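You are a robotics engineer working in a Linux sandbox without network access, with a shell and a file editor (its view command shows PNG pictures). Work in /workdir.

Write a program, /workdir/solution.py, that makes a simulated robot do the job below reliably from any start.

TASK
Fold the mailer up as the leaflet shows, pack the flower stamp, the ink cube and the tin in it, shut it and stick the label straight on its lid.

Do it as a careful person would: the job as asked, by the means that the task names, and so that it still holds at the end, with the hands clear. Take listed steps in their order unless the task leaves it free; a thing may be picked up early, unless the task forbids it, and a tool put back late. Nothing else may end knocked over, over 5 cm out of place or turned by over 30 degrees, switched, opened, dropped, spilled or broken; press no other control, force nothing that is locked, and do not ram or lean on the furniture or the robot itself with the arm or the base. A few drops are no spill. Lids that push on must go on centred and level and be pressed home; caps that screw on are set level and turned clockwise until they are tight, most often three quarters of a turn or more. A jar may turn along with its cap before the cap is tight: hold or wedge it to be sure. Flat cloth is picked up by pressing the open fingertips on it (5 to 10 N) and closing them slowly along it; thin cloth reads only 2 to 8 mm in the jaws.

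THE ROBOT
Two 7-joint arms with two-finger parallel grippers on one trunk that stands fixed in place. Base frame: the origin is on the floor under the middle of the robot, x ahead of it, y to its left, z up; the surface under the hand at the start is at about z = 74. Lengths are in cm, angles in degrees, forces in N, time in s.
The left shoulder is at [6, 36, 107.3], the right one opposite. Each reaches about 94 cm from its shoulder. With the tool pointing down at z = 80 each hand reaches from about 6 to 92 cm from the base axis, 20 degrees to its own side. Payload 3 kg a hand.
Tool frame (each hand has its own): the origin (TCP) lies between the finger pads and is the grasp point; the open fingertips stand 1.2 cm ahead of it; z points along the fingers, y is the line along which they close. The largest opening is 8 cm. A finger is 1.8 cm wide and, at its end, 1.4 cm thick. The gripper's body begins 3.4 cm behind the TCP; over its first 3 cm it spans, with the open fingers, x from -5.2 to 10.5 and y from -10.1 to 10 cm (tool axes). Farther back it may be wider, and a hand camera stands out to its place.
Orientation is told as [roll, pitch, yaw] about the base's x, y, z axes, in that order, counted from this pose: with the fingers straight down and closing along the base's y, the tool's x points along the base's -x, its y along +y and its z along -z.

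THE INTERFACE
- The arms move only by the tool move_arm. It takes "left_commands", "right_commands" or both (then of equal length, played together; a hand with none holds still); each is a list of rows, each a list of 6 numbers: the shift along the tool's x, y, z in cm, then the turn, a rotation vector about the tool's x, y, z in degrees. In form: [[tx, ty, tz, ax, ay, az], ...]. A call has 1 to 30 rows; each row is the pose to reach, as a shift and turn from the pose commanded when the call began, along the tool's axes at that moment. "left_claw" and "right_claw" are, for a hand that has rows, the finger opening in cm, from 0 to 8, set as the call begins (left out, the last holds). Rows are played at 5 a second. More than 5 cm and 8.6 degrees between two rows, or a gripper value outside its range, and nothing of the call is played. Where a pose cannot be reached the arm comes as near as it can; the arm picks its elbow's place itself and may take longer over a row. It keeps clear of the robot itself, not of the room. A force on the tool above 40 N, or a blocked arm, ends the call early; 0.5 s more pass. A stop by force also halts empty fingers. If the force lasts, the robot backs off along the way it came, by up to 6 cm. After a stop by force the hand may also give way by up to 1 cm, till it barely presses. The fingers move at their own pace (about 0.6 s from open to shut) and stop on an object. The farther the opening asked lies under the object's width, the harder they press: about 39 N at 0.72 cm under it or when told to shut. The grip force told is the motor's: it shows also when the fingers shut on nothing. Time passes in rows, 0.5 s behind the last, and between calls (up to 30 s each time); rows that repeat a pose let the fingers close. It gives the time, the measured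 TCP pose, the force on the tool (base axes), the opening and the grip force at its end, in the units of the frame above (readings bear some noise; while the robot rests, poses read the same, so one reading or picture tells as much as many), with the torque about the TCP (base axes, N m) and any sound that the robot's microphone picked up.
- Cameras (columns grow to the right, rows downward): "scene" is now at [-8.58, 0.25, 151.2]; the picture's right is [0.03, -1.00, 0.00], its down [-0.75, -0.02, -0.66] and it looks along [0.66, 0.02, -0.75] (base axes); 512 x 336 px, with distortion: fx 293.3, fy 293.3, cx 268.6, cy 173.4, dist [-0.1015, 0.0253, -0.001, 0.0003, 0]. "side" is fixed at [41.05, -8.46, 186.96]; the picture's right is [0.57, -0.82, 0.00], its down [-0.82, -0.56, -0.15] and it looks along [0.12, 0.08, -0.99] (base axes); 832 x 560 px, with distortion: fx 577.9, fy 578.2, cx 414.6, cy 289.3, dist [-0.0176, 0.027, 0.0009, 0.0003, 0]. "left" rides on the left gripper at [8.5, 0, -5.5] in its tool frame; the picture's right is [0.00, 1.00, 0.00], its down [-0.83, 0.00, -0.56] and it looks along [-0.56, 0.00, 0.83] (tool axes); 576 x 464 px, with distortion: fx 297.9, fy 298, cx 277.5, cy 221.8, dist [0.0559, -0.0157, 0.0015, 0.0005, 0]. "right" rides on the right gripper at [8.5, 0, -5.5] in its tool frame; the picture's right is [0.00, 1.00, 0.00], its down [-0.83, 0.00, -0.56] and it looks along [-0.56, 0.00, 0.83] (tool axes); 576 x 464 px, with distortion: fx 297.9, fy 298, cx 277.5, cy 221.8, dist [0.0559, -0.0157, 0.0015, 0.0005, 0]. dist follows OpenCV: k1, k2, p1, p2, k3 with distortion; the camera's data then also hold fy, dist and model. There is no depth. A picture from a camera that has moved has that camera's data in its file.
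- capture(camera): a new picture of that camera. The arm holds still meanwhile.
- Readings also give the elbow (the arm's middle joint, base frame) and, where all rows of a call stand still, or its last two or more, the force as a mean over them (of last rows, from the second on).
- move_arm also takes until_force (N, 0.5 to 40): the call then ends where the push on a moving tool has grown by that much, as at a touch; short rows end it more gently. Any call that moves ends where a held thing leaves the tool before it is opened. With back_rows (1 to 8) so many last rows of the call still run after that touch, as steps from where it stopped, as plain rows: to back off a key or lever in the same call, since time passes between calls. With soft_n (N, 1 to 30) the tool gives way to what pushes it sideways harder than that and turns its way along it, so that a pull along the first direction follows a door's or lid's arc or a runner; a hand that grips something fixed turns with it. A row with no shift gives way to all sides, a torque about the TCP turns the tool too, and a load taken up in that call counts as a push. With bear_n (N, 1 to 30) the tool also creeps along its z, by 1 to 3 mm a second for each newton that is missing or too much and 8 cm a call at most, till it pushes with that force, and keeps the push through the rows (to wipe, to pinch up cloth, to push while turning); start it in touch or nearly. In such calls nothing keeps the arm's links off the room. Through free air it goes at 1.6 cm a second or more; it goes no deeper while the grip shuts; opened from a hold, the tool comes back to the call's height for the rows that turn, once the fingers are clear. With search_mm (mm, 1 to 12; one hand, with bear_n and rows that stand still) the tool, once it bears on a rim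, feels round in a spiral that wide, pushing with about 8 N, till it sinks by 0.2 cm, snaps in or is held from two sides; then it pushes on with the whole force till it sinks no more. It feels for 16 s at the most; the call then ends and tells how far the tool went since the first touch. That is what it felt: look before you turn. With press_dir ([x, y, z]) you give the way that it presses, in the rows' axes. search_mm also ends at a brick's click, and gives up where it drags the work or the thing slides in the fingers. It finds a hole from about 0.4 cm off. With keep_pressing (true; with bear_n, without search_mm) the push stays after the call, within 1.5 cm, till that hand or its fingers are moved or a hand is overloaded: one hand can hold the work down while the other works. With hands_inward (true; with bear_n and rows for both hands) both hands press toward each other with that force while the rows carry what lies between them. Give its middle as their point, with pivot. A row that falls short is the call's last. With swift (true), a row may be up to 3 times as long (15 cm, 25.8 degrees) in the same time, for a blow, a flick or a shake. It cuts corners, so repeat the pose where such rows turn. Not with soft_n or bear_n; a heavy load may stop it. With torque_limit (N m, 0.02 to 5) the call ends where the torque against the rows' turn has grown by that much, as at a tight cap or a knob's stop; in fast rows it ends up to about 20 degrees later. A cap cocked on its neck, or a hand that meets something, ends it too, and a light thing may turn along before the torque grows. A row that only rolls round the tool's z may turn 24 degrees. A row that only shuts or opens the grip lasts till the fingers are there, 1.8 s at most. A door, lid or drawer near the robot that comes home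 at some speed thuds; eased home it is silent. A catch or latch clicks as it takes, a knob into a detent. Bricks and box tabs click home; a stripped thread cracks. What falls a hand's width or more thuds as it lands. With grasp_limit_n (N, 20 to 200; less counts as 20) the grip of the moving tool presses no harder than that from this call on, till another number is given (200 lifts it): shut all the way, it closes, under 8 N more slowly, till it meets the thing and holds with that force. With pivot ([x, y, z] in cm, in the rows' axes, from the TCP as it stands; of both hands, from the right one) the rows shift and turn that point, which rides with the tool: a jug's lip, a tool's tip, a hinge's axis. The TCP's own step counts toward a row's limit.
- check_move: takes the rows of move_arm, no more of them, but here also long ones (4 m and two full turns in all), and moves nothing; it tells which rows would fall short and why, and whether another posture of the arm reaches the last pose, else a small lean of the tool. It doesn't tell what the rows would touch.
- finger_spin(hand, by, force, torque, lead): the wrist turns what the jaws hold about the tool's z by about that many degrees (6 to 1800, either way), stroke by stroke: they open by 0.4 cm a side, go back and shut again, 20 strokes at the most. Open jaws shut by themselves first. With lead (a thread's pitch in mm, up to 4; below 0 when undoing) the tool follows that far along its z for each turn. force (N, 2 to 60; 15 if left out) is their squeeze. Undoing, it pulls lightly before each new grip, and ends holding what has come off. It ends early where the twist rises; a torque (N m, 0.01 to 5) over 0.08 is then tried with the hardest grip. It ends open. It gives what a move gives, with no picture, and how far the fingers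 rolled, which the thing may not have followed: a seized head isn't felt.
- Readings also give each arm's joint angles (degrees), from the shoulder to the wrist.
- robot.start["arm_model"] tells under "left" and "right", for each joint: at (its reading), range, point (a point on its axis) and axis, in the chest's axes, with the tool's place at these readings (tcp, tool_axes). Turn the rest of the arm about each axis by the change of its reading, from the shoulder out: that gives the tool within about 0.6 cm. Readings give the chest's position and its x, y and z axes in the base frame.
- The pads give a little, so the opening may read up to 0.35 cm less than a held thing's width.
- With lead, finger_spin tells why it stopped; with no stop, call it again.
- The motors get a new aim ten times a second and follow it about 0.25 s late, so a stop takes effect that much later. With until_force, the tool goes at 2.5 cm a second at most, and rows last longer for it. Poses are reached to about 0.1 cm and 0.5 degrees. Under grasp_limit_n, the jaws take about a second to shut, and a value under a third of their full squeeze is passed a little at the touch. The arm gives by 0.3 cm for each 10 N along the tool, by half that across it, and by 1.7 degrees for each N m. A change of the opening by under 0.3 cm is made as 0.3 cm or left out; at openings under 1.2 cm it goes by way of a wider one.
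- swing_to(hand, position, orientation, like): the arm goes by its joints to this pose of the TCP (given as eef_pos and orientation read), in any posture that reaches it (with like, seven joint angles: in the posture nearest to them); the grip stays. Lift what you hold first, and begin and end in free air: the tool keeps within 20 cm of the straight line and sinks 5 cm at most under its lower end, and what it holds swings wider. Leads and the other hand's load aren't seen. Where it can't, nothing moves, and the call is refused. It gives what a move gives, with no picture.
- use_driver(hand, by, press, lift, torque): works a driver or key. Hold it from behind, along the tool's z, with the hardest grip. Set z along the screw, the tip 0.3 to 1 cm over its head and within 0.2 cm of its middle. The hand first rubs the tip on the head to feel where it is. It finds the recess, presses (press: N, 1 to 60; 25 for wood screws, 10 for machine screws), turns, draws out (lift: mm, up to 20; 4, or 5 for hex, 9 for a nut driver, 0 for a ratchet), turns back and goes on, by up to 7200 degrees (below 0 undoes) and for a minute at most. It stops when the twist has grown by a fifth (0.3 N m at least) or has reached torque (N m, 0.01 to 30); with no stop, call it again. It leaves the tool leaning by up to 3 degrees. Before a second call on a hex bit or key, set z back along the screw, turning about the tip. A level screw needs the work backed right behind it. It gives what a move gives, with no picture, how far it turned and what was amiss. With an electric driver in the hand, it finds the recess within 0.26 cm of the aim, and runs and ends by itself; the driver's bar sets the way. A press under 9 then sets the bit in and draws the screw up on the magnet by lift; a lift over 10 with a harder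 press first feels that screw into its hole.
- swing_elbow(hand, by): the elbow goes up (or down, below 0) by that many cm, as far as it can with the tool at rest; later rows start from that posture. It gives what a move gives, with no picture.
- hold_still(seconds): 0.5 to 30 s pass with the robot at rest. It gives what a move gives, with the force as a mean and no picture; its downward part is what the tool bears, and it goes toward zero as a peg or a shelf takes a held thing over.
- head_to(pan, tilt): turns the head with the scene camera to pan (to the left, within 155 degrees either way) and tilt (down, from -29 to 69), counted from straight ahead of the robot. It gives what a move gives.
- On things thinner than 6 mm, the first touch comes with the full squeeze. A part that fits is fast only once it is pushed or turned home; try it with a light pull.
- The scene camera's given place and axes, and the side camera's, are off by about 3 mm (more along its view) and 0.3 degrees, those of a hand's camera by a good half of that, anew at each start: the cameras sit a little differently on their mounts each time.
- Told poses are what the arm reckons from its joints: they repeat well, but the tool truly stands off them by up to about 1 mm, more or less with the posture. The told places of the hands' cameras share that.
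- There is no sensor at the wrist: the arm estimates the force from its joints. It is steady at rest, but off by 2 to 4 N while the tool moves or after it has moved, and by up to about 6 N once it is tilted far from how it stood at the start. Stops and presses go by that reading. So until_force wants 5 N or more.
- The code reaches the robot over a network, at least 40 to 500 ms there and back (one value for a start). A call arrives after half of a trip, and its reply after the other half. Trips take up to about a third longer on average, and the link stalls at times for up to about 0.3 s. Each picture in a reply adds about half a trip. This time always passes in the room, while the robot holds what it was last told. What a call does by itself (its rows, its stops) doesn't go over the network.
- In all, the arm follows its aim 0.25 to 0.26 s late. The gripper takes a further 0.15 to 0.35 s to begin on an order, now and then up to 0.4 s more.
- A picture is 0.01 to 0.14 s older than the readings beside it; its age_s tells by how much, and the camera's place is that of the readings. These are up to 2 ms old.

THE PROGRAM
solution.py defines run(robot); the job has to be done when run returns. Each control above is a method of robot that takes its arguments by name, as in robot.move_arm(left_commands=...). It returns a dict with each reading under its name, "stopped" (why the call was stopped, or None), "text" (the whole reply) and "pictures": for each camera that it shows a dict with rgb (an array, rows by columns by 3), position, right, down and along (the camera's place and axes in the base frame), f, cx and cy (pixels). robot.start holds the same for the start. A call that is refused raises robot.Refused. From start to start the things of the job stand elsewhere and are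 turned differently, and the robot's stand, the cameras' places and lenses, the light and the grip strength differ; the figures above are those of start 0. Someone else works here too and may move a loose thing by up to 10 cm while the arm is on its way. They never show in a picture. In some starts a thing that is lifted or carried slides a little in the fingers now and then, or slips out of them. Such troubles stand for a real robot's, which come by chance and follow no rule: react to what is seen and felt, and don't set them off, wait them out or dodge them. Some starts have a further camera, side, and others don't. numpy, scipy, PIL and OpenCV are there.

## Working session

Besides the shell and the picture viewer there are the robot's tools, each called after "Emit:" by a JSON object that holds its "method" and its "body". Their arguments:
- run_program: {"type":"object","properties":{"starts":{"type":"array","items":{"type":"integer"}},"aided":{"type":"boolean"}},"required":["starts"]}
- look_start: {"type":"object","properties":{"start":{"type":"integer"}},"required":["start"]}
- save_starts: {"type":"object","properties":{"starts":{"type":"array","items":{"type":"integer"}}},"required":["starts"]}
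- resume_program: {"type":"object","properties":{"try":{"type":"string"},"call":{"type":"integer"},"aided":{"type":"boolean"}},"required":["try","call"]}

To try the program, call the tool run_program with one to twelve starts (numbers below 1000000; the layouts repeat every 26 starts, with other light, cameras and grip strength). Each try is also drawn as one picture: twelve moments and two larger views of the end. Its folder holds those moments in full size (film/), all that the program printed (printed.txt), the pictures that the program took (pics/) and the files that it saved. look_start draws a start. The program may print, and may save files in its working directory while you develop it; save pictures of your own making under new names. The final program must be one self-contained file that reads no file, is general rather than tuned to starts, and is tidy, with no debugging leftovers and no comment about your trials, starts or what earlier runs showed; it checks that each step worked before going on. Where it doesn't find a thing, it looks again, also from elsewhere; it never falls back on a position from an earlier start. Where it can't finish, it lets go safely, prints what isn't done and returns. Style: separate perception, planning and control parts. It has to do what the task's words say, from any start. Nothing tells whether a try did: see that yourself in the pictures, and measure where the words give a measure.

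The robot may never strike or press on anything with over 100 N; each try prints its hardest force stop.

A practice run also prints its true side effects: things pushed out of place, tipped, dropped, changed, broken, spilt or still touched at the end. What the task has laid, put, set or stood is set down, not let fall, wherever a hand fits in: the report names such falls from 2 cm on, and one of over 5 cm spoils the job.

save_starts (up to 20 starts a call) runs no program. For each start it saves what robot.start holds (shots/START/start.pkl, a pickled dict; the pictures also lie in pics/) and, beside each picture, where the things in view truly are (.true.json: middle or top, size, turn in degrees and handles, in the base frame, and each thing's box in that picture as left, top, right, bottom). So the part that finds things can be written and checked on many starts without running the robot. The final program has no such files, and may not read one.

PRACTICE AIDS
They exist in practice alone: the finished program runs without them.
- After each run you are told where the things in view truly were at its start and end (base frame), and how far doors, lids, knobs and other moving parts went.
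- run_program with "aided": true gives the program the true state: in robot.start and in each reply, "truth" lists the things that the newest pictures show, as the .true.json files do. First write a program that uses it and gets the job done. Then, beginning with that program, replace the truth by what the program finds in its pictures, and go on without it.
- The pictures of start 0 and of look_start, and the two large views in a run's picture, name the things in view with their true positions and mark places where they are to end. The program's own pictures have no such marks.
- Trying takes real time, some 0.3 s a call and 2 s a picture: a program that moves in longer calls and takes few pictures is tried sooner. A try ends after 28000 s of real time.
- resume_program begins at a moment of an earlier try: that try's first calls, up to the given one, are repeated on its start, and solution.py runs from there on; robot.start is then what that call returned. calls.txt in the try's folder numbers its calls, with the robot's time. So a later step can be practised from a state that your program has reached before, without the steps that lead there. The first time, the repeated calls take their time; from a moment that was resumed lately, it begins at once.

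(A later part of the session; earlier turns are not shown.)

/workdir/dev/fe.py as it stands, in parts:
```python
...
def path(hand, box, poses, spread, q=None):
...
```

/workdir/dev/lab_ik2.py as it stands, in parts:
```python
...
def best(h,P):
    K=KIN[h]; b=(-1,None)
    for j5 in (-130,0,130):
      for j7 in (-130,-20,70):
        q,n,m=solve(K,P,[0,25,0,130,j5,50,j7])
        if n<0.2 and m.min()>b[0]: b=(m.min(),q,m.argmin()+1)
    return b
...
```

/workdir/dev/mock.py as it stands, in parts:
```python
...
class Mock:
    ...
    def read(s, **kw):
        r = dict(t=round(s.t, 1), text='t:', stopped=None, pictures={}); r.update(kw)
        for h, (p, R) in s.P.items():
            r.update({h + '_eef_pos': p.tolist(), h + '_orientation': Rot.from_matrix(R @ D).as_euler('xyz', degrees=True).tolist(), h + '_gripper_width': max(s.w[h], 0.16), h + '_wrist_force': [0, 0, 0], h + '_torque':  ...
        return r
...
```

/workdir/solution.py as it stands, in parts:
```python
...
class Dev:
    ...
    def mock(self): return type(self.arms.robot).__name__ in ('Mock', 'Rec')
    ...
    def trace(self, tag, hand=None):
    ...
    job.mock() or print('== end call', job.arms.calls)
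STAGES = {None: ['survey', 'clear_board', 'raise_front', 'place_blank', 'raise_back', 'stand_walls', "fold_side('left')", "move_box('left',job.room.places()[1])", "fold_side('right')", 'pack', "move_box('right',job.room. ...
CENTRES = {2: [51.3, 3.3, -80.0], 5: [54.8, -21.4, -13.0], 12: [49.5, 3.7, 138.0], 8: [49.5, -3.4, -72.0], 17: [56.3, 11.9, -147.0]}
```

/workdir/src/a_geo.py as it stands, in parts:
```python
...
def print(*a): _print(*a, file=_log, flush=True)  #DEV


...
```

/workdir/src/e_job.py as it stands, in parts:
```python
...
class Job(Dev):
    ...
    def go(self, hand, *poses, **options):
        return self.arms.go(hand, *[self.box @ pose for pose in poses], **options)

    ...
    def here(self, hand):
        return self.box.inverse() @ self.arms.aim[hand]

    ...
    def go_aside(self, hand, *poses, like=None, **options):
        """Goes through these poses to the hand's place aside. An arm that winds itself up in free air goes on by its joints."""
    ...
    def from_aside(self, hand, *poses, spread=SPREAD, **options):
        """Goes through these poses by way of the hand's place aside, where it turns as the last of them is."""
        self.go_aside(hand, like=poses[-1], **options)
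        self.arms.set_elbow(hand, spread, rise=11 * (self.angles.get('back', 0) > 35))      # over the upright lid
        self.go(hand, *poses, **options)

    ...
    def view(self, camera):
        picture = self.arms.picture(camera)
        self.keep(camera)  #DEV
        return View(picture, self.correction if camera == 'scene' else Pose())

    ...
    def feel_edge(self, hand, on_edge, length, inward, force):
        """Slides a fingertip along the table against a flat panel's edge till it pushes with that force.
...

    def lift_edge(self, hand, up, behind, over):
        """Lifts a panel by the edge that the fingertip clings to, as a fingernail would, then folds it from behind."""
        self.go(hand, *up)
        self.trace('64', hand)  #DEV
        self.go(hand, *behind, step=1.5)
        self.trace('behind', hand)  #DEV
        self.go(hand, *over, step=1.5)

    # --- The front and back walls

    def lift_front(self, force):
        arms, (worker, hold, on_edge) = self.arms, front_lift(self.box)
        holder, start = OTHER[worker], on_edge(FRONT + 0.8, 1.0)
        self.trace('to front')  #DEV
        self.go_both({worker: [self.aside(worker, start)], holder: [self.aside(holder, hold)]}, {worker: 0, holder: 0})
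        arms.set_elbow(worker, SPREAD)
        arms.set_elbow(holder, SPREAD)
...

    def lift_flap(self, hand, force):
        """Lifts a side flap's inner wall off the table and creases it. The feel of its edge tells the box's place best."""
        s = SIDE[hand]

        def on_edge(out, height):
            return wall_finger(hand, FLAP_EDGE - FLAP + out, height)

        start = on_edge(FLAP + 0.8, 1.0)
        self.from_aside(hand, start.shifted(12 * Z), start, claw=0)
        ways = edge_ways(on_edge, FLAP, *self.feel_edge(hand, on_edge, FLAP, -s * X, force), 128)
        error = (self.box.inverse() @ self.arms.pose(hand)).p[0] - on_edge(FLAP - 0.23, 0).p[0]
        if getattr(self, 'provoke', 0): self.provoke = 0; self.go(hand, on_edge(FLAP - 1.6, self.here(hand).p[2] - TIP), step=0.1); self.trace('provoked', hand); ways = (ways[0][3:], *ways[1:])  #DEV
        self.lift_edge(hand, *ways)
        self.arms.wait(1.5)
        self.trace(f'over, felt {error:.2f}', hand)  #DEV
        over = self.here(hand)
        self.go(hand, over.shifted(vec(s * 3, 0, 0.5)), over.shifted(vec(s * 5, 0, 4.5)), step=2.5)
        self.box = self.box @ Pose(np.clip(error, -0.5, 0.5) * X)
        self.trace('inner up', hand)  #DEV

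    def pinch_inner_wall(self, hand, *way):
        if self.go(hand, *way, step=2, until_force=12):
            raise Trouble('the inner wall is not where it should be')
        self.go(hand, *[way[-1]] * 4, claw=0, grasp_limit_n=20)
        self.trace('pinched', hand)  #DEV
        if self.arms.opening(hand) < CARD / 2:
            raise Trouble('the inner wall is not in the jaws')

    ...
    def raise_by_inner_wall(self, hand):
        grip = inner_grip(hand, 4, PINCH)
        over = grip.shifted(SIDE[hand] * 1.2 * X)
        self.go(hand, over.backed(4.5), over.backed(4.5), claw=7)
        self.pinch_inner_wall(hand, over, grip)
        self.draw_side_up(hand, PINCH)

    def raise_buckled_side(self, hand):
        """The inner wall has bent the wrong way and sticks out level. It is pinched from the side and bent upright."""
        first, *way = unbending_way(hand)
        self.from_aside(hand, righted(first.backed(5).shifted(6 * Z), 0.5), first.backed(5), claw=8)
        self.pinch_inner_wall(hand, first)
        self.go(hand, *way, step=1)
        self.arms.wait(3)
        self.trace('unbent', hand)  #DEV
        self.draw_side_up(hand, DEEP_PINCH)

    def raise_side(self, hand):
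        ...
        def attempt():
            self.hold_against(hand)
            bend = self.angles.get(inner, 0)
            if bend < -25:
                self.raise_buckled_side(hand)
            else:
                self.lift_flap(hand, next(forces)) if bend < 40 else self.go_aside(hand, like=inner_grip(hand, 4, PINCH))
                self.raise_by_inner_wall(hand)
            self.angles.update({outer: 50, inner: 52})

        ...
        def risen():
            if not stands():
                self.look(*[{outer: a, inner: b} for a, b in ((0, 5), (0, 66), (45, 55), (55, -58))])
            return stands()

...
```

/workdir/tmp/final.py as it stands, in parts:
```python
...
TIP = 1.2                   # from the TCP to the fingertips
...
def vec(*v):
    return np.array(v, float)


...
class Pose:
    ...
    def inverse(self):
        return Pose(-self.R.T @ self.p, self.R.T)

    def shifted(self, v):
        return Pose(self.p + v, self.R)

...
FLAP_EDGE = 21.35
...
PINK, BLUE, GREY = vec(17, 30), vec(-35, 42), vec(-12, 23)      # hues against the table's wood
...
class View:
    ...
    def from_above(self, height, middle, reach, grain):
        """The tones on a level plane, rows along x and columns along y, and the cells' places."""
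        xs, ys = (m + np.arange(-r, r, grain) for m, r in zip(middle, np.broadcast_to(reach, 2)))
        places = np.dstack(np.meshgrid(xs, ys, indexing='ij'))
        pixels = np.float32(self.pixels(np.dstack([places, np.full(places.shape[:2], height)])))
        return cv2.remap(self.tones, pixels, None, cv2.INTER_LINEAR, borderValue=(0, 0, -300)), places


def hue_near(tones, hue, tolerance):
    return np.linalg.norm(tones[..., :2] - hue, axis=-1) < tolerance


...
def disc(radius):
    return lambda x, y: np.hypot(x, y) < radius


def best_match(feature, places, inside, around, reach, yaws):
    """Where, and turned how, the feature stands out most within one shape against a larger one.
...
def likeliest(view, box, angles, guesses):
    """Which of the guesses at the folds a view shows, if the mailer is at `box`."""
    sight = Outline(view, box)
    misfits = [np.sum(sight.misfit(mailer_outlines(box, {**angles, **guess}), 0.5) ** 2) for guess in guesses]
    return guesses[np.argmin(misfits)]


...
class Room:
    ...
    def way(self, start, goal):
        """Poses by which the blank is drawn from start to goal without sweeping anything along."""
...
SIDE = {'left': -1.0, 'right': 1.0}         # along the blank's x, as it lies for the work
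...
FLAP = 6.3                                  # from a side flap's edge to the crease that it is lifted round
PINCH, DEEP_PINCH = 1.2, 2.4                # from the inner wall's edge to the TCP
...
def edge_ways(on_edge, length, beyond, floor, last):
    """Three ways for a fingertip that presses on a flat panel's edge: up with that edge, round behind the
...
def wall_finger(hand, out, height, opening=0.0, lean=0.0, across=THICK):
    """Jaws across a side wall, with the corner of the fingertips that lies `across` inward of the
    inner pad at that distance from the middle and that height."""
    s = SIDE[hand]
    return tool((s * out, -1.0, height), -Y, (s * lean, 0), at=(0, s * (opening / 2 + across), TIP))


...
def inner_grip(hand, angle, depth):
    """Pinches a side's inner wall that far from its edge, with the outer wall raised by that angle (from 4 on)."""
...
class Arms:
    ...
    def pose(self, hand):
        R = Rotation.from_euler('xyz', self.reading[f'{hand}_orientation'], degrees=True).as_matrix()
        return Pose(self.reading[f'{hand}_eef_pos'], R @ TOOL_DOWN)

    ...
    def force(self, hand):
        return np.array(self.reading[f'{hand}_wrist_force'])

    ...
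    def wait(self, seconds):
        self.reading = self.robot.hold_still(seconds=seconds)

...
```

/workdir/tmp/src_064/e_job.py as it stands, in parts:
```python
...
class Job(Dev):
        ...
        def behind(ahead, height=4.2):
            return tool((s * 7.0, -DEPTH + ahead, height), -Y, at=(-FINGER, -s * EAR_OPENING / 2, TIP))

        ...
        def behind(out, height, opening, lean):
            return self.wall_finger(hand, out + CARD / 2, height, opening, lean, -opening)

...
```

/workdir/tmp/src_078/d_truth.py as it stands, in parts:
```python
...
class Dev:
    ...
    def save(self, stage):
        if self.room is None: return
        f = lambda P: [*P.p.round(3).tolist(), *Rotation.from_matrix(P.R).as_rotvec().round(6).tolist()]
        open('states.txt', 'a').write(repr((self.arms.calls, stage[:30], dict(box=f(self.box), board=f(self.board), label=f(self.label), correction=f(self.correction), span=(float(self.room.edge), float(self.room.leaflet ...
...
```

```bash
cd /workdir; python3 - <<'E'
import pickle,glob
from PIL import Image
import numpy as np
ims=[]
for n in (31,34,35,36,37):
    f=glob.glob(f'runs/080_start5213/v{n}_*.pkl')[0]; d=pickle.load(open(f,'rb')); ims.append(np.array(d['pic']['rgb']))
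ims.append(np.zeros_like(ims[0]))
Image.fromarray(np.vstack([np.hstack(ims[:3]),np.hstack(ims[3:])])).save('tmp/tin5213.png')
E
grep -n "ITEMS" src/b_blank.py src/bb_see.py | head; sed -n '/^Item\b\|^Item =\|^class Item/,/^$/p' src/b_blank.py src/bb_see.py; sed -n '/^def find_item/,/^def find_label/p' src/bb_see.py | head -120
```

```text
src/bb_see.py:13:ITEMS = {'flower stamp': Item(5.0, 1.8, 180, (2.2, -3.05)),
src/bb_see.py:135:    item = find_top(view, name, vec(*near[:2], BOARD_TOP + ITEMS[name].height), reach)
src/bb_see.py:138:    return find_top(view, name, vec(*item.p[:2], TABLE + ITEMS[name].height), 6)
Item = namedtuple('Item', 'width height period place')      # period: degrees between two grips that are alike
ITEMS = {'flower stamp': Item(5.0, 1.8, 180, (2.2, -3.05)),
         'ink cube': Item(3.4, 1.8, 90, (-3.1, -3.05)),
         'tin': Item(4.4, 1.7, 10, (-0.8, 1.35))}
Fit = namedtuple('Fit', 'box angles mismatch')
GOOD_FIT, POOR_FIT = 0.15, 0.25
PINK, BLUE, GREY = vec(17, 30), vec(-35, 42), vec(-12, 23)      # hues against the table's wood

def find_item(view, name, near, reach):
    """The pose of a thing's top. The thing stands on the board or on the table."""
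    item = find_top(view, name, vec(*near[:2], BOARD_TOP + ITEMS[name].height), reach)
    if item is None or shows_board_under(view, item.p):
        return item
    return find_top(view, name, vec(*item.p[:2], TABLE + ITEMS[name].height), 6)


def find_top(view, name, near, reach):
    """The pose of a thing's top, looked for round a point at the height of that top."""
    tones, places = view.from_above(near[2], near[:2], reach, 0.1)
    red, blue, bright = np.moveaxis(tones, -1, 0)
    if name == 'tin':
        white = hue_near(tones, GREY, 15) & (bright > -45)
        match = best_match(white, places, disc(1.7), disc(2.8), 3, [0])
    elif name == 'ink cube':
        purple = (blue > 54) & (blue > red + 35) & (red > -10) & (bright > -180)
        match = best_match(purple, places, rectangle((3.4, 3.4)), rectangle((4.4, 4.4)), 3.3, range(0, 90, 2))
    else:
        petals = (red > 33) & (blue > 0) & (blue < red + 20) & (bright > -180)
        match = best_match(petals, places, disc(1.1), disc(1.6), 2, [0])
    contrast, place, yaw = match
    if contrast < 0.36:
        return None
    if name == 'flower stamp':
        yaw = max(range(0, 180, 2), key=lambda yaw: edge_strength(view, flat_pose(*place, near[2], yaw), STAMP_SIZE))
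    return flat_pose(*place, near[2], yaw)


def edge_strength(view, pose, size):
    """How sharply the tones change across the outline of a level rectangle."""
    ticks, half = np.linspace(-0.8, 0.8, 12), np.divide(size, 2)
    rings = [[(sign * (half[0] + out), t * half[1], 0) for sign in (1, -1) for t in ticks]
             + [(t * half[0], sign * (half[1] + out), 0) for sign in (1, -1) for t in ticks] for out in (-0.2, 0.2)]
    inner, outer = cv2.remap(view.tones, np.float32(view.pixels(pose @ rings)), None, cv2.INTER_LINEAR)
    return np.sqrt(np.linalg.norm(inner - outer, axis=1)).mean()


def find_flat_blank(scene):
    """The pose of the flat blank."""
    tones, places = scene.from_above(TABLE, (58, 0), (36, 50), 0.5)
    card, known = card_and_wood(tones)
    outlines = [np.float32(outline) for _, _, _, outline in PANELS.values()]

    def blank(x, y):
        sheet = np.zeros((130, 130), np.uint8)
        for outline in outlines:
            cv2.fillPoly(sheet, [np.int32(outline * 2 + 65.5)], 1)
        return cv2.remap(sheet, np.float32(x * 2 + 65), np.float32(y * 2 + 65), cv2.INTER_NEAREST) > 0

    contrast, place, yaw = best_match(card * known, places, blank, rectangle((48, 48), (0, 8.5)), 40, range(-180, 180, 5))
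    return fit_mailer([scene], flat_pose(*place, TABLE, yaw), {}).box if contrast > 0.5 else None


class Outline:
    """Compares the card seen in a view with the outline that the mailer would have."""

    def __init__(self, view, box):
        self.view = view
        corners = view.pixels(box @ [(x, y, z) for x in (-26, 26) for y in (-17, 34) for z in (0, 22)])
        size = view.tones.shape[1::-1]
        self.first, last = (np.clip(bound, 0, size).astype(int) for bound in (corners.min(axis=0), corners.max(axis=0)))
        self.card, self.known = card_and_wood(view.tones[self.first[1]:last[1], self.first[0]:last[0]])
        self.pixel = np.linalg.norm(view.pose.p - box.p) / view.lens[0, 0]

    def drawn(self, outlines, camera=None):
        sheet = np.zeros(np.multiply(self.card.shape, 3), np.uint8)
        for outline in outlines:
            corners = (self.view.pixels(outline, camera) - self.first) * 3 + 1
            cv2.fillPoly(sheet, [np.int32(np.clip(corners, -9000, 9000) * 16)], 255, shift=4)
        return np.float32(cv2.resize(sheet, self.card.shape[::-1], interpolation=cv2.INTER_AREA)) / 255

    def misfit(self, outlines, blur, camera=None):
        """Drawn less seen, smoothed over `blur` cm."""
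        misfit = cv2.GaussianBlur((self.drawn(outlines, camera) - self.card) * self.known, (0, 0), max(blur / self.pixel, 0.8))
        return misfit * self.pixel

    def mismatch(self, outlines):
        """The share of the card, drawn or seen close by, that is not both."""
        drawn = self.drawn(outlines)
        near = self.known * (cv2.distanceTransform(np.uint8(drawn < 0.5), cv2.DIST_L2, 3) * self.pixel < 3)
        return np.sum(abs(drawn - self.card) * near) / max(np.sum(np.maximum(drawn, self.card) * near), 1)


def descend(misfit, nudges, spreads, blurs):
    """Least squares from coarse to fine. `spreads` tell how far each value is likely to be from zero."""
    values = np.zeros(len(nudges))
    for blur in blurs:
        for _ in range(5):
            now = misfit(values, blur)
            slopes = np.array([(misfit(values + nudge, blur) - misfit(values - nudge, blur)) / (2 * nudge.sum())
                               for nudge in np.diag(nudges)])
            weights = np.diag((0.3 / np.asarray(spreads)) ** 2)
            change = -np.linalg.solve(slopes @ slopes.T + weights, slopes @ now + weights @ values)
            values += change
            if np.all(abs(change) < 0.15 * np.asarray(nudges)):
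                break
    return values


def mailer_outlines(box, angles):
    return [box @ outline for outline in panel_outlines(angles).values()]


def fit_mailer(views, box, angles, free=(), blurs=(1.5, 0.6, 0.15)):
    """Refines the mailer's pose and the `free` ones of its folds by its outline. Also gives the mismatch that is left."""
    sights = [Outline(view, box) for view in views]

    def state(values):
        folds = {name: angles.get(name, 0) + value for name, value in zip(free, values[3:])}
        return box @ flat_pose(*values[:2], 0, values[2]), {**angles, **folds}

    def misfit(values, blur):
        outlines = mailer_outlines(*state(values))
        return np.concatenate([sight.misfit(outlines, blur).ravel() for sight in sights])

    box, angles = state(descend(misfit, [0.15, 0.15, 0.5] + [2.0] * len(free), [3, 3, 10] + [25] * len(free), blurs))
    return Fit(box, angles, max(sight.mismatch(mailer_outlines(box, angles)) for sight in sights))
```

View /workdir/tmp/tin5213.png

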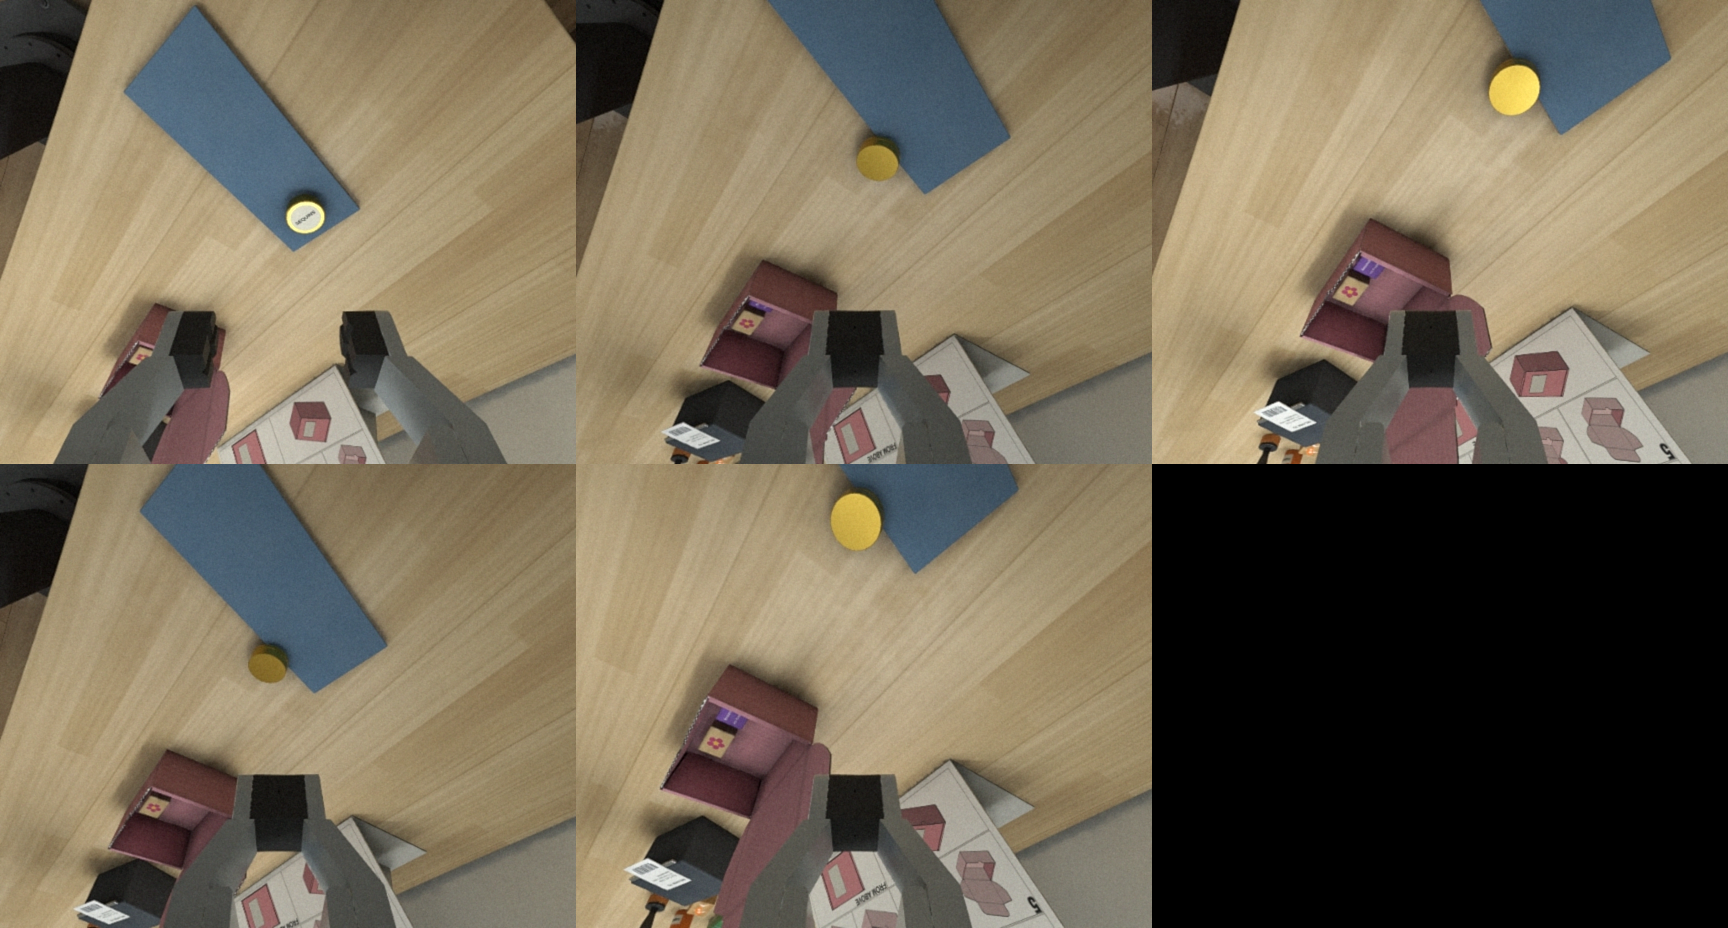

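```bash
cd /workdir; ls -d runs/07[1-6]* | tr '\n' ' '; echo; grep -l -E "[LR]i=-[4-9]" runs/0[678]*/log.txt | tr '\n' ' '; echo; sed -n 428,506p src/e_job.py | grep "#DEV" | cut -c1-240; grep -n "PINCH\b.*=\|^WIDTH\|^FLAP_EDGE\|FLAP_EDGE =" src/*.py | head; for r in 072_start134 070_start123; do W=200 ./L2 ${r%_*} ${r#*start} "over, felt -0.[13]" | grep -v "mismatch\|swung\|elbow\|squeeze" | grep -A16 -E "[LR]i=-10" | cut -c1-200 | head -20; echo; done
```

```text
runs/071_start123 runs/072_start131 runs/072_start132 runs/072_start134 runs/072_start135 runs/072_start138 runs/072_start140 runs/072_start143 runs/072_start144 runs/072_start146 runs/072_start149 runs/072_start151 runs/072_start153 runs/073_start138 runs/074_start151 runs/075_start12 runs/075_start16 runs/075_start18 runs/075_start19 runs/075_start22 runs/075_start23 runs/075_start4 runs/075_start7 runs/075_start8 runs/076_start182 runs/076_start184 runs/076_start187 runs/076_start188 runs/076_start190 runs/076_start194 runs/076_start195 runs/076_start198 runs/076_start202 runs/076_start203 runs/076_start205 runs/076_start206 
runs/065_start68/log.txt runs/070_start123/log.txt runs/072_start134/log.txt runs/080_start5212/log.txt 
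        if getattr(self, 'provoke', 0): self.provoke = 0; self.go(hand, on_edge(FLAP - 1.6, self.here(hand).p[2] - TIP), step=0.1); self.trace('provoked', hand); ways = (ways[0][3:], *ways[1:])  #DEV
        self.trace(f'over, felt {error:.2f}', hand)  #DEV
        self.trace('inner up', hand)  #DEV
        self.trace('pinched', hand)  #DEV
        self.trace('88', hand)  #DEV
        self.trace('free', hand)  #DEV
        self.trace('unbent', hand)  #DEV
src/b_blank.py:9:WIDTH = 8.58                # from the middle to the side creases
src/b_blank.py:15:FLAP_EDGE = 21.35
src/bd_poses.py:10:PINCH, DEEP_PINCH = 1.2, 2.4                # from the inner wall's edge to the TCP
507 over, felt -0.31: (45.9,2.3,1.2 -89 7) F=84 Li=88 Ro=104 Rt=-2 Ri=-108 Rfe=172 | r p=[12.92 -0.98  5.17] F=[4.  1.2 1. ] w=0.0 H=20 q=[-47  60  70 136 -81  55  80]
509 inner up: (45.9,2.3,1.0 -89 6) F=84 B=84 Ro=104 Ri=-60 Rfe=172 | r p=[18.14 -1.07  9.65] F=[0.8 1.2 0.2] w=0.0 H=19 q=[-60  56  78 142 -75  57  73]
   TROUBLE ['persist', 'attempt', 'raise_by_inner_wall', 'pinch_inner_wall', '<run_path>.Trouble: the inner wall is not where it should be'] [[-64, 85, 61, 143, -117, 31, 10], [-52, 58, 70, 139, -81, 
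   look 18 err [-0.    0.13] 0.4 B=87/84 Ri=-52/-54 Ro=55/104
   RETRY the right side did not rise
532 wall held: (45.7,6.6,0.1 -87 0) F=87 B=87 Lt=85 Li=95 Rfe=103 | l p=[-8.36 -3.75  7.89] F=[-1.2  1.9 20.3] w=0.0 q=[ -76   78   63  151 -113   28    7]
543 pinched: (45.7,6.7,0.1 -86 0) F=87 Lt=86 Li=95 Ro=27 Rt=6 Ri=15 Rfe=103 | r p=[16.97 -0.97  5.98] F=[2.4 1.6 2. ] w=0.2 H=22 q=[-64  83  63 139 -82  29  55]
549 unbent: (45.7,6.6,0.1 -87 0) Lt=86 Li=95 Ro=5 Rt=8 Ri=87 Rfe=103 Rbe=103 | r p=[14.56 -1.01  4.45] F=[-1.3  0.4  1.1] w=0.18 H=21 q=[-32  60  68 128 -78  65  82]
556 88: (45.7,6.6,0.1 -86 0) Lt=86 Li=94 Ro=88 Ri=19 Rfe=103 Rbe=103 | r p=[ 7.68 -0.98 10.42] F=[2.1 1.6 2.8] w=0.18 H=21 q=[-20  57  72 118 -67  78  83]
561 free: (45.7,6.6,0.1 -86 0) F=87 Lt=87 Li=94 Ri=31 | r p=[17.44 -0.87 13.34] F=[0.6 1.6 0.4] w=4.78 H=21 q=[-62  68  80 141 -75  49  68]
567 raised 90: (45.8,7.0,0.1 -86 0) Ro=85 Ri=32 Rfe=103 Rbe=103 | r p=[ 7.71 -0.89  8.71] F=[ 4.5  0.5 18.7] w=4.88 H=21 q=[-49  80  67 133 -86  28  72]
570 upright: (45.8,6.9,0.1 -86 0) Ro=86 Rt=4 Ri=62 Rfe=103 Rbe=103 | r p=[ 6.32 -0.94  6.29] F=[0.4 1.4 1.5] w=5.1 H=20 q=[-27  64  70 123 -77  60  84]
572 down: (45.8,6.9,0.1 -86 0) F=87 Ro=86 Rt=6 Ri=72 Rfe=103 Rbe=103 | r p=[ 6.23 -0.97  5.09] F=[-0.5  2.3  1.8] w=5.1 H=21 q=[-26  65  68 122 -78  59  85]
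579 rolled: (45.8,6.9,0.1 -86 0) Ro=62 Rt=-15 Ri=124 Rfe=103 Rbe=103 | r p=[ 8.66 -0.93  3.61] F=[9.6 1.4 2. ] w=3.82 H=20 q=[-28  65  67 124 -80  58  84]
584 pressed: (45.8,6.9,0.1 -86 0) Ro=62 Rt=-16 Ri=127 Rfe=102 Rbe=103 | r p=[ 8.65 -0.89  3.39] F=[13.7 -2.1 19.6] w=3.72 H=20 q=[-28  65  66 124 -80  58  84]
590 rocked 6: (45.8,6.9,0.1 -86 0) Ro=62 Rt=-9 Ri=123 Rfe=101 Rbe=105 | r p=[ 8.65 -0.88  3.31] F=[ 4.6  1.5 11.4] w=3.65 H=20 q=[-25  64  66 122 -78  62  85]
592 rocked -6: (45.8,6.9,0.1 -86 0) Ro=60 Rt=-14 Ri=127 Rfe=92 Rbe=103 | r p=[ 8.8  -0.87  3.33] F=[15.5  0.6 15.9] w=3.67 H=20 q=[-28  64  66 124 -80  58  84]

349 over, felt -0.13: f~65 b~59 (42.3,-1.5,0.1 -88 0) Lo=121 Lt=-7 Li=-106 Lfe=147 Lbe=142 | l p=[-13.19  -1.01   5.27] F=[-0.9  1.7  0.9] w=0.0 H=22 q=[-46  54  69 142 -80  50  88]
351 inner up: f~69 b~58 (42.3,-1.5,0.1 -88 0) Lo=63 Li=-56 Lfe=93 Lbe=87 | l p=[-18.07  -1.02   9.68] F=[0.7 0.5 0.2] w=0.0 H=22 q=[-62  50  80 149 -74  52  80]
   >> 354.2 c150 ['stopped in row 4 (left hand):  43 N ; ']
360 pinched: f~66 b~60 (42.3,-2.1,0.1 -88 0) Lo=51 Lt=-74 Li=-4 Lfe=93 Lbe=87 | l p=[-15.42  -1.03   5.46] F=[ 1.  -0.5  0.4] w=0.0 H=20 q=[-50  52  70 145 -80  49  86]
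   TROUBLE ['persist', 'attempt', 'draw_side_up', '<run_path>.Trouble: the inner wall is not in the jaws'] [[-50, 52, 70, 145, -80, 49, 86], [-60, 62, 61, 145, -92, 40, -14]]
   look 17 err [ 0.09 -0.08] -0.1 B=60/85 Li=-76/-4 Lo=46/51
   >> 371.9 c162 ['stopped in row 7 (right hand):  40 N ; ']
381 raised 90: f~65 b~64 (42.3,-2.0,0.1 -88 0) Lo=105 Lt=-114 Li=-31 Lfe=129 Lbe=121 | l p=[-7.52 -0.96  7.78] F=[-0.1 -0.7  1.4] w=4.97 H=22 q=[ -59   82   64  143 -102   29   84]
384 upright: (42.3,-2.0,0.1 -88 0) F=68 Lo=103 Lt=-124 Li=-32 Lfe=123 Lbe=117 | l p=[-6.21 -0.99  6.15] F=[-2.2 -0.2  0.5] w=4.99 H=22 q=[-36  67  73 134 -83  63  94]
386 down: (42.3,-2.0,0.1 -88 0) F=68 Lo=104 Lt=-136 Li=-37 Lfe=124 Lbe=118 | l p=[-6.16 -0.92  4.95] F=[0.1 1.2 2.1] w=4.99 H=21 q=[-35  67  72 133 -84  62  94]
392 rolled: f~65 b~62 (42.3,-2.0,0.2 -88 1) Lo=97 Lt=-139 Li=-42 Lfe=113 Lbe=105 | l p=[-8.48 -0.95  3.51] F=[-7.9  0.4  2.9] w=0.62 H=21 q=[-38  67  70 135 -86  61  94]
   >> 396.7 c177 ['stopped in row 6 (left hand): the held thing left the tool; ']
398 pressed: f~65 b~65 (42.3,-2.0,0.2 -88 1) Lo=96 Lt=-126 Li=-56 Lfe=114 Lbe=103 | l p=[-8.54 -0.94  3.05] F=[-12.9  -1.8  16.9] w=0.67 H=20 q=[-37  67  69 135 -87  60  94]
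   >> 401.6 c180 ['stopped in row 4 (left hand): the held thing left the tool; ']
405 rocked 6: f~65 b~64 (42.3,-2.0,0.1 -88 0) Lo=104 Lt=-103 Li=-79 Lfe=125 Lbe=120 | l p=[-8.38 -0.93  2.84] F=[ 3.6  0.5 10.5] w=0.96 H=21 q=[-34  65  68 133 -84  63  94]
407 rocked -6: f~65 b~64 (42.3,-2.0,0.1 -88 0) Lo=102 Lt=-103 Li=-79 Lfe=120 Lbe=116 | l p=[-8.33 -0.89  2.79] F=[-4.6 -2.1 12.4] w=0.98 H=21 q=[-37  66  68 135 -87  59  94]
418 rocked 8: f~69 b~61 (42.3,-2.0,0.1 -89 0) Lo=106 Lt=-102 Li=-80 Lfe=127 Lbe=122 | l p=[-8.35 -0.88  2.8 ] F=[ 6.3 -0.2 11.7] w=1.03 H=21 q=[-32  64  68 132 -83  64  94]
```

```bash
cd /workdir; sed -n '/^def likeliest/,/^$/p' src/bb_see.py; sed -n '/^def best_match/,/^def find/p' src/bb_see.py | head -48; sed -n '/^def hue_near/,/^$/p' src/bb_see.py;  sed -n '/^class View/,/^def /p' src/bb_see.py | head -50; cat > dev/gold.py <<'E'
import sys,os,pickle,glob,re; os.chdir('/workdir/tmp')
import numpy as np
g={}; exec(open('/workdir/tmp/final.py').read(),g)
np.set_printoptions(precision=0,suppress=True,linewidth=200)
def tin(d): return [t for t in d['truth'] if t['name']=='tin'] if isinstance(d['truth'],list) else None
for n in (34,35,36,37):
    d=pickle.load(open(f'/workdir/runs/080_start5213/v{n}_left.pkl','rb')); v=g['View'](d['pic'],g['Pose']())
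    t,p=v.from_above(76.3,(49.9,35.3),6,0.1); r=np.linalg.norm(p[...,:2]-(49.9,35.3),axis=-1)
    print(n,np.percentile(t[r<1.5],[10,50,90],axis=0).T.ravel(),'wood',np.percentile(t[(r>4)&(t[...,1]<20)],[2,50,98],axis=0).T.ravel())
d=pickle.load(open(f'/workdir/runs/080_start5213/v31_left.pkl','rb')); print(type(d['truth']), str(d['truth'])[:300])
E
python3 dev/gold.py
```

```text
def likeliest(view, box, angles, guesses):
    """Which of the guesses at the folds a view shows, if the mailer is at `box`."""
    sight = Outline(view, box)
    misfits = [np.sum(sight.misfit(mailer_outlines(box, {**angles, **guess}), 0.5) ** 2) for guess in guesses]
    print('   likeliest', np.array(misfits))  #DEV
    return guesses[np.argmin(misfits)]

def best_match(feature, places, inside, around, reach, yaws):
    """Where, and turned how, the feature stands out most within one shape against a larger one.
    Returns the contrast, the place and the yaw."""
    grain = places[1, 0, 0] - places[0, 0, 0]
    ticks = np.arange(-round(reach / grain), round(reach / grain) + 1) * grain
    cells = np.dstack(np.meshgrid(ticks, ticks, indexing='ij'))
    found = []
    for yaw in yaws:
        local = np.moveaxis(cells @ turn(Z, yaw)[:2, :2], -1, 0)
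        core, rim = inside(*local), around(*local) & ~inside(*local)
        contrast = cv2.filter2D(np.float32(feature), -1, np.float32(core / core.sum() - rim / rim.sum()),
                                borderType=cv2.BORDER_REPLICATE)
        found.append((contrast.max(), places[np.unravel_index(contrast.argmax(), contrast.shape)], yaw))
    return max(found, key=lambda match: match[0])


def find_table_span(scene):
def hue_near(tones, hue, tolerance):
    return np.linalg.norm(tones[..., :2] - hue, axis=-1) < tolerance

class View:
    """A picture without lens distortion, in tones that don't depend on the light:
    redness, blueness and brightness, each in per cent over the table's wood."""

    def __init__(self, picture, correction=Pose()):
        left, _, right = np.linalg.svd(np.column_stack([picture['right'], picture['down'], picture['along']]))
        self.pose = Pose(picture['position'], left @ right) @ correction
        self.lens = np.array([[picture['f'], 0, picture['cx']], [0, picture.get('fy', picture['f']), picture['cy']], [0, 0, 1.0]])
        rgb = cv2.undistort(np.float32(picture['rgb']), self.lens, np.float64(picture.get('dist', np.zeros(5))))
        self.rgb = rgb  #DEV
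        red, green, blue = np.moveaxis(100 * np.log(cv2.GaussianBlur(rgb, (0, 0), 0.6) + 4), -1, 0)
        self.tones = np.dstack([red - green, blue - green, green])
        table = self.from_above(TABLE, (58, 0), (30, 70), 0.5)[0].reshape(-1, 3)
        wood = table[(table[:, 0] - table[:, 1] > 20) & (table[:, 0] + table[:, 1] < 5) & (table[:, 2] > 400)]
        if len(wood) < 50:
            raise Trouble('the table is not in view')
        self.tones -= np.median(wood, axis=0)

    def pixels(self, points, pose=None):
        local = (pose or self.pose).inverse() @ points
        return (local / np.maximum(local[..., 2:], 0.1) @ self.lens.T)[..., :2]

    def from_above(self, height, middle, reach, grain):
        """The tones on a level plane, rows along x and columns along y, and the cells' places."""
        xs, ys = (m + np.arange(-r, r, grain) for m, r in zip(middle, np.broadcast_to(reach, 2)))
        places = np.dstack(np.meshgrid(xs, ys, indexing='ij'))
        pixels = np.float32(self.pixels(np.dstack([places, np.full(places.shape[:2], height)])))
        return cv2.remap(self.tones, pixels, None, cv2.INTER_LINEAR, borderValue=(0, 0, -300)), places


def hue_near(tones, hue, tolerance):
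34 [  4.   5.   6. -64. -61. -57. -11.  -5.  -0.] wood [ -4.  -1.   1.   1.   4.   8. -15.   3.  12.]
35 [  0.   2.   3. -57. -55. -51.  22.  26.  31.] wood [  -4.   -1.    1.   -2.    2.    7. -300.   -2.   11.]
36 [  8.   9.  11. -66. -62. -58. -34. -29. -26.] wood [ -4.  -1.   1.   0.   4.   8. -10.   4.  14.]
37 [  4.   4.   5. -60. -58. -56.   9.  14.  18.] wood [  -4.   -1.    1.   -2.    1.    7. -300.   -4.   11.]
<class 'list'> [{'name': 'mailer', 'centre': [53.2, 6.4, 74.1], 'size': [17.1, 11.7, 0.2], 'yaw': -87.0, 'tilt': 0, 'foot_top_z': [74.0, 74.2]}, {'name': 'flower stamp', 'centre': [50.4, 3.9, 75.1], 'size': [5.0, 3.2, 1.8], 'yaw': 92.0, 'tilt': 0, 'foot_top_z': [74.2, 76.0]}, {'name': 'mailer inside', 'top': [53.6
```

```bash
cd /workdir; cp tmp/final.py tmp/final_old.py; python3 - <<'E'
import sys; sys.path.insert(0,'dev'); from sub import sub
sub('bb_see', "PINK, BLUE, GREY = vec(17, 30), vec(-35, 42), vec(-12, 23)      # hues against the table's wood",
 "PINK, BLUE, GREY, GOLD = vec(17, 30), vec(-35, 42), vec(-12, 23), vec(5, -60)       # hues against the table's wood")
sub('bb_see', """        white = hue_near(tones, GREY, 15) & (bright > -45)
        match = best_match(white, places, disc(1.7), disc(2.8), 3, [0])
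""", """        gold = hue_near(tones, GOLD, 32) & (bright > -150)
        white = hue_near(tones, GREY, 15) & (bright > -45) & (cv2.blur(np.float32(gold), (81, 81)) > 0.003)
        match = max(best_match(white, places, disc(1.7), disc(2.8), 3, [0]),        # the label on its lid, or its bare underside
                    best_match(gold & (cv2.blur(np.float32(white), (31, 31)) < 0.05), places, disc(2.2), disc(3), 3, [0]),
                    key=lambda match: match[0])
""")
E
./final tmp/final.py; cat > dev/gold.py <<'E'
import sys,os,pickle,glob,re; os.chdir('/workdir/tmp')
import numpy as np
from multiprocessing import Pool
G=[]
for p in ('final_old','final'):
    g={}; exec(open(f'/workdir/tmp/{p}.py').read(),g); G.append(g)
def cases():
    for d in sorted(glob.glob('/workdir/runs/0[678][0-9]_start*')):
        if not os.path.exists(d+'/log.txt'): continue
        for l in open(d+'/log.txt'):
            m=re.match(r'\s+see (\d+) tin',l)
            if m and os.path.exists(f'{d}/v{int(m[1]):02d}_left.pkl'): yield f'{d}/v{int(m[1]):02d}_left.pkl'
def one(f):
    d=pickle.load(open(f,'rb')); t=[t for t in d['truth'] or [] if t['name']=='tin']
    if not t: return None
    c=np.array(t[0]['centre']); out=[]
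    for g in G:
        v=g['View'](d['pic'],g['Pose']()); it=g['find_item'](v,'tin',c+(3,-4,0),24 if v.pose.p[2]>95 else 13)
        out.append(None if it is None else np.round(it.p-c-(0,0,.85),2))
    return f[14:],t[0]['tilt'],out
R=[r for r in Pool(2).map(one,list(cases())) if r]; print(len(R))
for f,tilt,(a,b) in R:
    if a is None or b is None or abs(a-b).max()>0.01 or abs(b).max()>0.6: print(f,tilt,a,b)
E
time OMP_NUM_THREADS=1 python3 dev/gold.py
```

```text
169
079_start2614/v27_left.pkl 0 [-0.7   0.2   0.05] [-0.7   0.2   0.05]
080_start5213/v34_left.pkl 164 None [ 0.2  -0.1  -0.55]
080_start5213/v35_left.pkl 164 None [ 0.1  -0.2  -0.55]
080_start5213/v36_left.pkl 164 [ 29.   -17.4   -0.55] [ 0.    0.   -0.55]
080_start5213/v37_left.pkl 164 None [ 0.2  -0.3  -0.55]
080_start5221/v27_left.pkl 0 [5.3  0.3  0.05] [-0.9  -0.2   0.05]
real	0m6.317s
user	0m10.089s
sys	0m1.465s
```

```bash
cd /workdir; python3 - <<'E'
import sys,re; sys.path.insert(0,'dev'); from sub import sub
s=open('src/e_job.py').read()
i=s.index("    def lift_edge("); j=s.index("    # --- The front and back walls")
s=s[:i]+'''    def lift_edge(self, hand, up, behind, over, sound=lambda: True):
        """Lifts a panel by the edge that the fingertip clings to, as a fingernail would. Then, if it has risen
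        soundly, folds it from behind and returns True."""
        self.go(hand, *up)
        self.trace('64', hand)  #DEV
        if not sound():
            self.go(hand, *behind[:2], step=1.5)
            return False
        self.go(hand, *behind, step=1.5)
        self.trace('behind', hand)  #DEV
        self.go(hand, *over, step=1.5)
        return True

'''+s[j:]
i=s.index("    def lift_flap("); j=s.index("    def pinch_inner_wall(")
print(s[i:j])
s=s[:i]+'''    def flap_buckled(self, hand):
        """Whether a side flap that is lifted by its edge has bent the wrong way. If so, it hardly presses on the finger."""
        if self.mock(): return getattr(self, 'provoke', 0)  #DEV
        if getattr(self, 'peek', 0): self.arms.reading[f'{hand}_wrist_force'] = [0, 0, 0]  #DEV
        if np.linalg.norm(self.arms.force(hand)) > 5.5:
            return False
        buckled, *others = [{f'{hand} outer': outer, f'{hand} top': top, f'{hand} inner': inner}
                            for outer, top, inner in ((60, -14, -50), (0, 6, 58), (0, 3, 28), (0, 0, 0))]
        return likeliest(self.view('scene'), self.box, self.angles, [buckled, *others]) == buckled

    def lift_flap(self, hand, force):
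        """Lifts a side flap's inner wall off the table and creases it. Returns False if the flap has buckled instead.
        The feel of its edge tells the box's place best."""
        s = SIDE[hand]

        def on_edge(out, height):
            return wall_finger(hand, FLAP_EDGE - FLAP + out, height)

        start = on_edge(FLAP + 0.8, 1.0)
        self.from_aside(hand, start.shifted(12 * Z), start, claw=0)
        ways = edge_ways(on_edge, FLAP, *self.feel_edge(hand, on_edge, FLAP, -s * X, force), 128)
        error = (self.box.inverse() @ self.arms.pose(hand)).p[0] - on_edge(FLAP - 0.23, 0).p[0]
        if getattr(self, 'provoke', 0) == hand: self.provoke = self.mock(); h0 = self.here(hand).p[2] - TIP; o0 = (self.here(hand).p[0] - on_edge(0, 0).p[0]) * s; self.go(hand, *[on_edge(o0 - 12.8 * (1 - np.cos(a)) + 0.08, h0 + 12.8 * np.sin(a)) for a in np.linspace(0, 0.3, 14)], step=0.3); self.trace('straight', hand); self.go(hand, on_edge(o0 - 0.9, 2.6), on_edge(o0 - 1.5, 2.0), step=0.2); self.trace('provoked', hand); ways = (ways[0][7:], *ways[1:])  #DEV
        creased = self.lift_edge(hand, *ways, sound=lambda: not self.flap_buckled(hand))
        self.arms.wait(1.5)
        self.trace(f'over, felt {error:.2f}', hand)  #DEV
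        over = self.here(hand)
        self.go(hand, over.shifted(vec(s * 3 * creased, 0, 0.5)), over.shifted(vec(s * 5 * creased, 0, 4.5)), step=2.5)
        self.box = self.box @ Pose(np.clip(error, -0.5, 0.5) * X)
        self.trace('inner up', hand)  #DEV
        return creased

'''+s[j:]
open('src/e_job.py','w').write(s)
sub('e_job', """        self.pinch_inner_wall(hand, first)
""", """        under = first.shifted(-Z)       # the lower finger passes under a wall that droops, too
        self.pinch_inner_wall(hand, under.shifted(SIDE[hand] * 2 * X), under, first)
""")
sub('e_job', """            if bend < -25:
                self.raise_buckled_side(hand)
            else:
                self.lift_flap(hand, next(forces)) if bend < 40 else self.go_aside(hand, like=inner_grip(hand, 4, PINCH))
                self.raise_by_inner_wall(hand)
""", """            if bend >= 40:
                self.go_aside(hand, like=inner_grip(hand, 4, PINCH))
            if bend >= 40 or (bend > -20 and self.lift_flap(hand, next(forces))):
                self.raise_by_inner_wall(hand)
            else:
                self.raise_buckled_side(hand)
""")
sub('e_job', "((0, 5), (0, 66), (45, 55), (55, -58))", "((0, 5), (0, 66), (45, 55), (55, -58), (30, -32))")
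E
sed -n '/def raise_buckled_side/,/def roll_side/p' src/e_job.py
./final tmp/final.py; awk 'length>130' tmp/final.py
./build all; sed -i 's/STAGES = {None: \[/STAGES = {None: ["!job.provoke=\\"left\\"", /' solution.py;  OMP_NUM_THREADS=1 LIM=0.6 python3 dev/runmock.py 2 5 8 | python3 dev/agg.py | tail
```

```text
    def lift_flap(self, hand, force):
        """Lifts a side flap's inner wall off the table and creases it. The feel of its edge tells the box's place best."""
        s = SIDE[hand]

        def on_edge(out, height):
            return wall_finger(hand, FLAP_EDGE - FLAP + out, height)

        start = on_edge(FLAP + 0.8, 1.0)
        self.from_aside(hand, start.shifted(12 * Z), start, claw=0)
        ways = edge_ways(on_edge, FLAP, *self.feel_edge(hand, on_edge, FLAP, -s * X, force), 128)
        error = (self.box.inverse() @ self.arms.pose(hand)).p[0] - on_edge(FLAP - 0.23, 0).p[0]
        if getattr(self, 'provoke', 0): self.provoke = 0; self.go(hand, on_edge(FLAP - 1.6, self.here(hand).p[2] - TIP), step=0.1); self.trace('provoked', hand); ways = (ways[0][3:], *ways[1:])  #DEV
        self.lift_edge(hand, *ways)
        self.arms.wait(1.5)
        self.trace(f'over, felt {error:.2f}', hand)  #DEV
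        over = self.here(hand)
        self.go(hand, over.shifted(vec(s * 3, 0, 0.5)), over.shifted(vec(s * 5, 0, 4.5)), step=2.5)
        self.box = self.box @ Pose(np.clip(error, -0.5, 0.5) * X)
        self.trace('inner up', hand)  #DEV


    def raise_buckled_side(self, hand):
        """The inner wall has bent the wrong way and sticks out level. It is pinched from the side and bent upright."""
        first, *way = unbending_way(hand)
        self.from_aside(hand, righted(first.backed(5).shifted(6 * Z), 0.5), first.backed(5), claw=8)
        under = first.shifted(-Z)       # the lower finger passes under a wall that droops, too
        self.pinch_inner_wall(hand, under.shifted(SIDE[hand] * 2 * X), under, first)
        self.go(hand, *way, step=1)
        self.arms.wait(3)
        self.trace('unbent', hand)  #DEV
        self.draw_side_up(hand, DEEP_PINCH)

    def raise_side(self, hand):
        outer, inner, forces = f'{hand} outer', f'{hand} inner', iter((7, 5.5, 9, 7, 11))

        def attempt():
            self.hold_against(hand)
            bend = self.angles.get(inner, 0)
            if bend >= 40:
                self.go_aside(hand, like=inner_grip(hand, 4, PINCH))
            if bend >= 40 or (bend > -20 and self.lift_flap(hand, next(forces))):
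                self.raise_by_inner_wall(hand)
            else:
                self.raise_buckled_side(hand)
            self.angles.update({outer: 50, inner: 52})

        def stands():
            return self.angles.get(outer, 0) > 30 and self.angles[inner] > 25

        def risen():
            if not stands():
                self.look(*[{outer: a, inner: b} for a, b in ((0, 5), (0, 66), (45, 55), (55, -58), (30, -32))])
            return stands()

        self.persist(f'the {hand} side did not rise', attempt, risen, tries=5)

    def roll_side(self, hand):
inner up:l.board (3): 8:-1.9 2:-1.0 5:-0.9
placed:r.FOLD (2): 5:-0.5 8:-0.1
down:r.FOLD (2): 5:-0.5 8:-0.1
to deep front:r.FOLD (2): 5:-0.1 8:0.3
deep front:r.FOLD (2): 5:0.0 8:0.4
pinched:l.board (1): 8:-0.0
```

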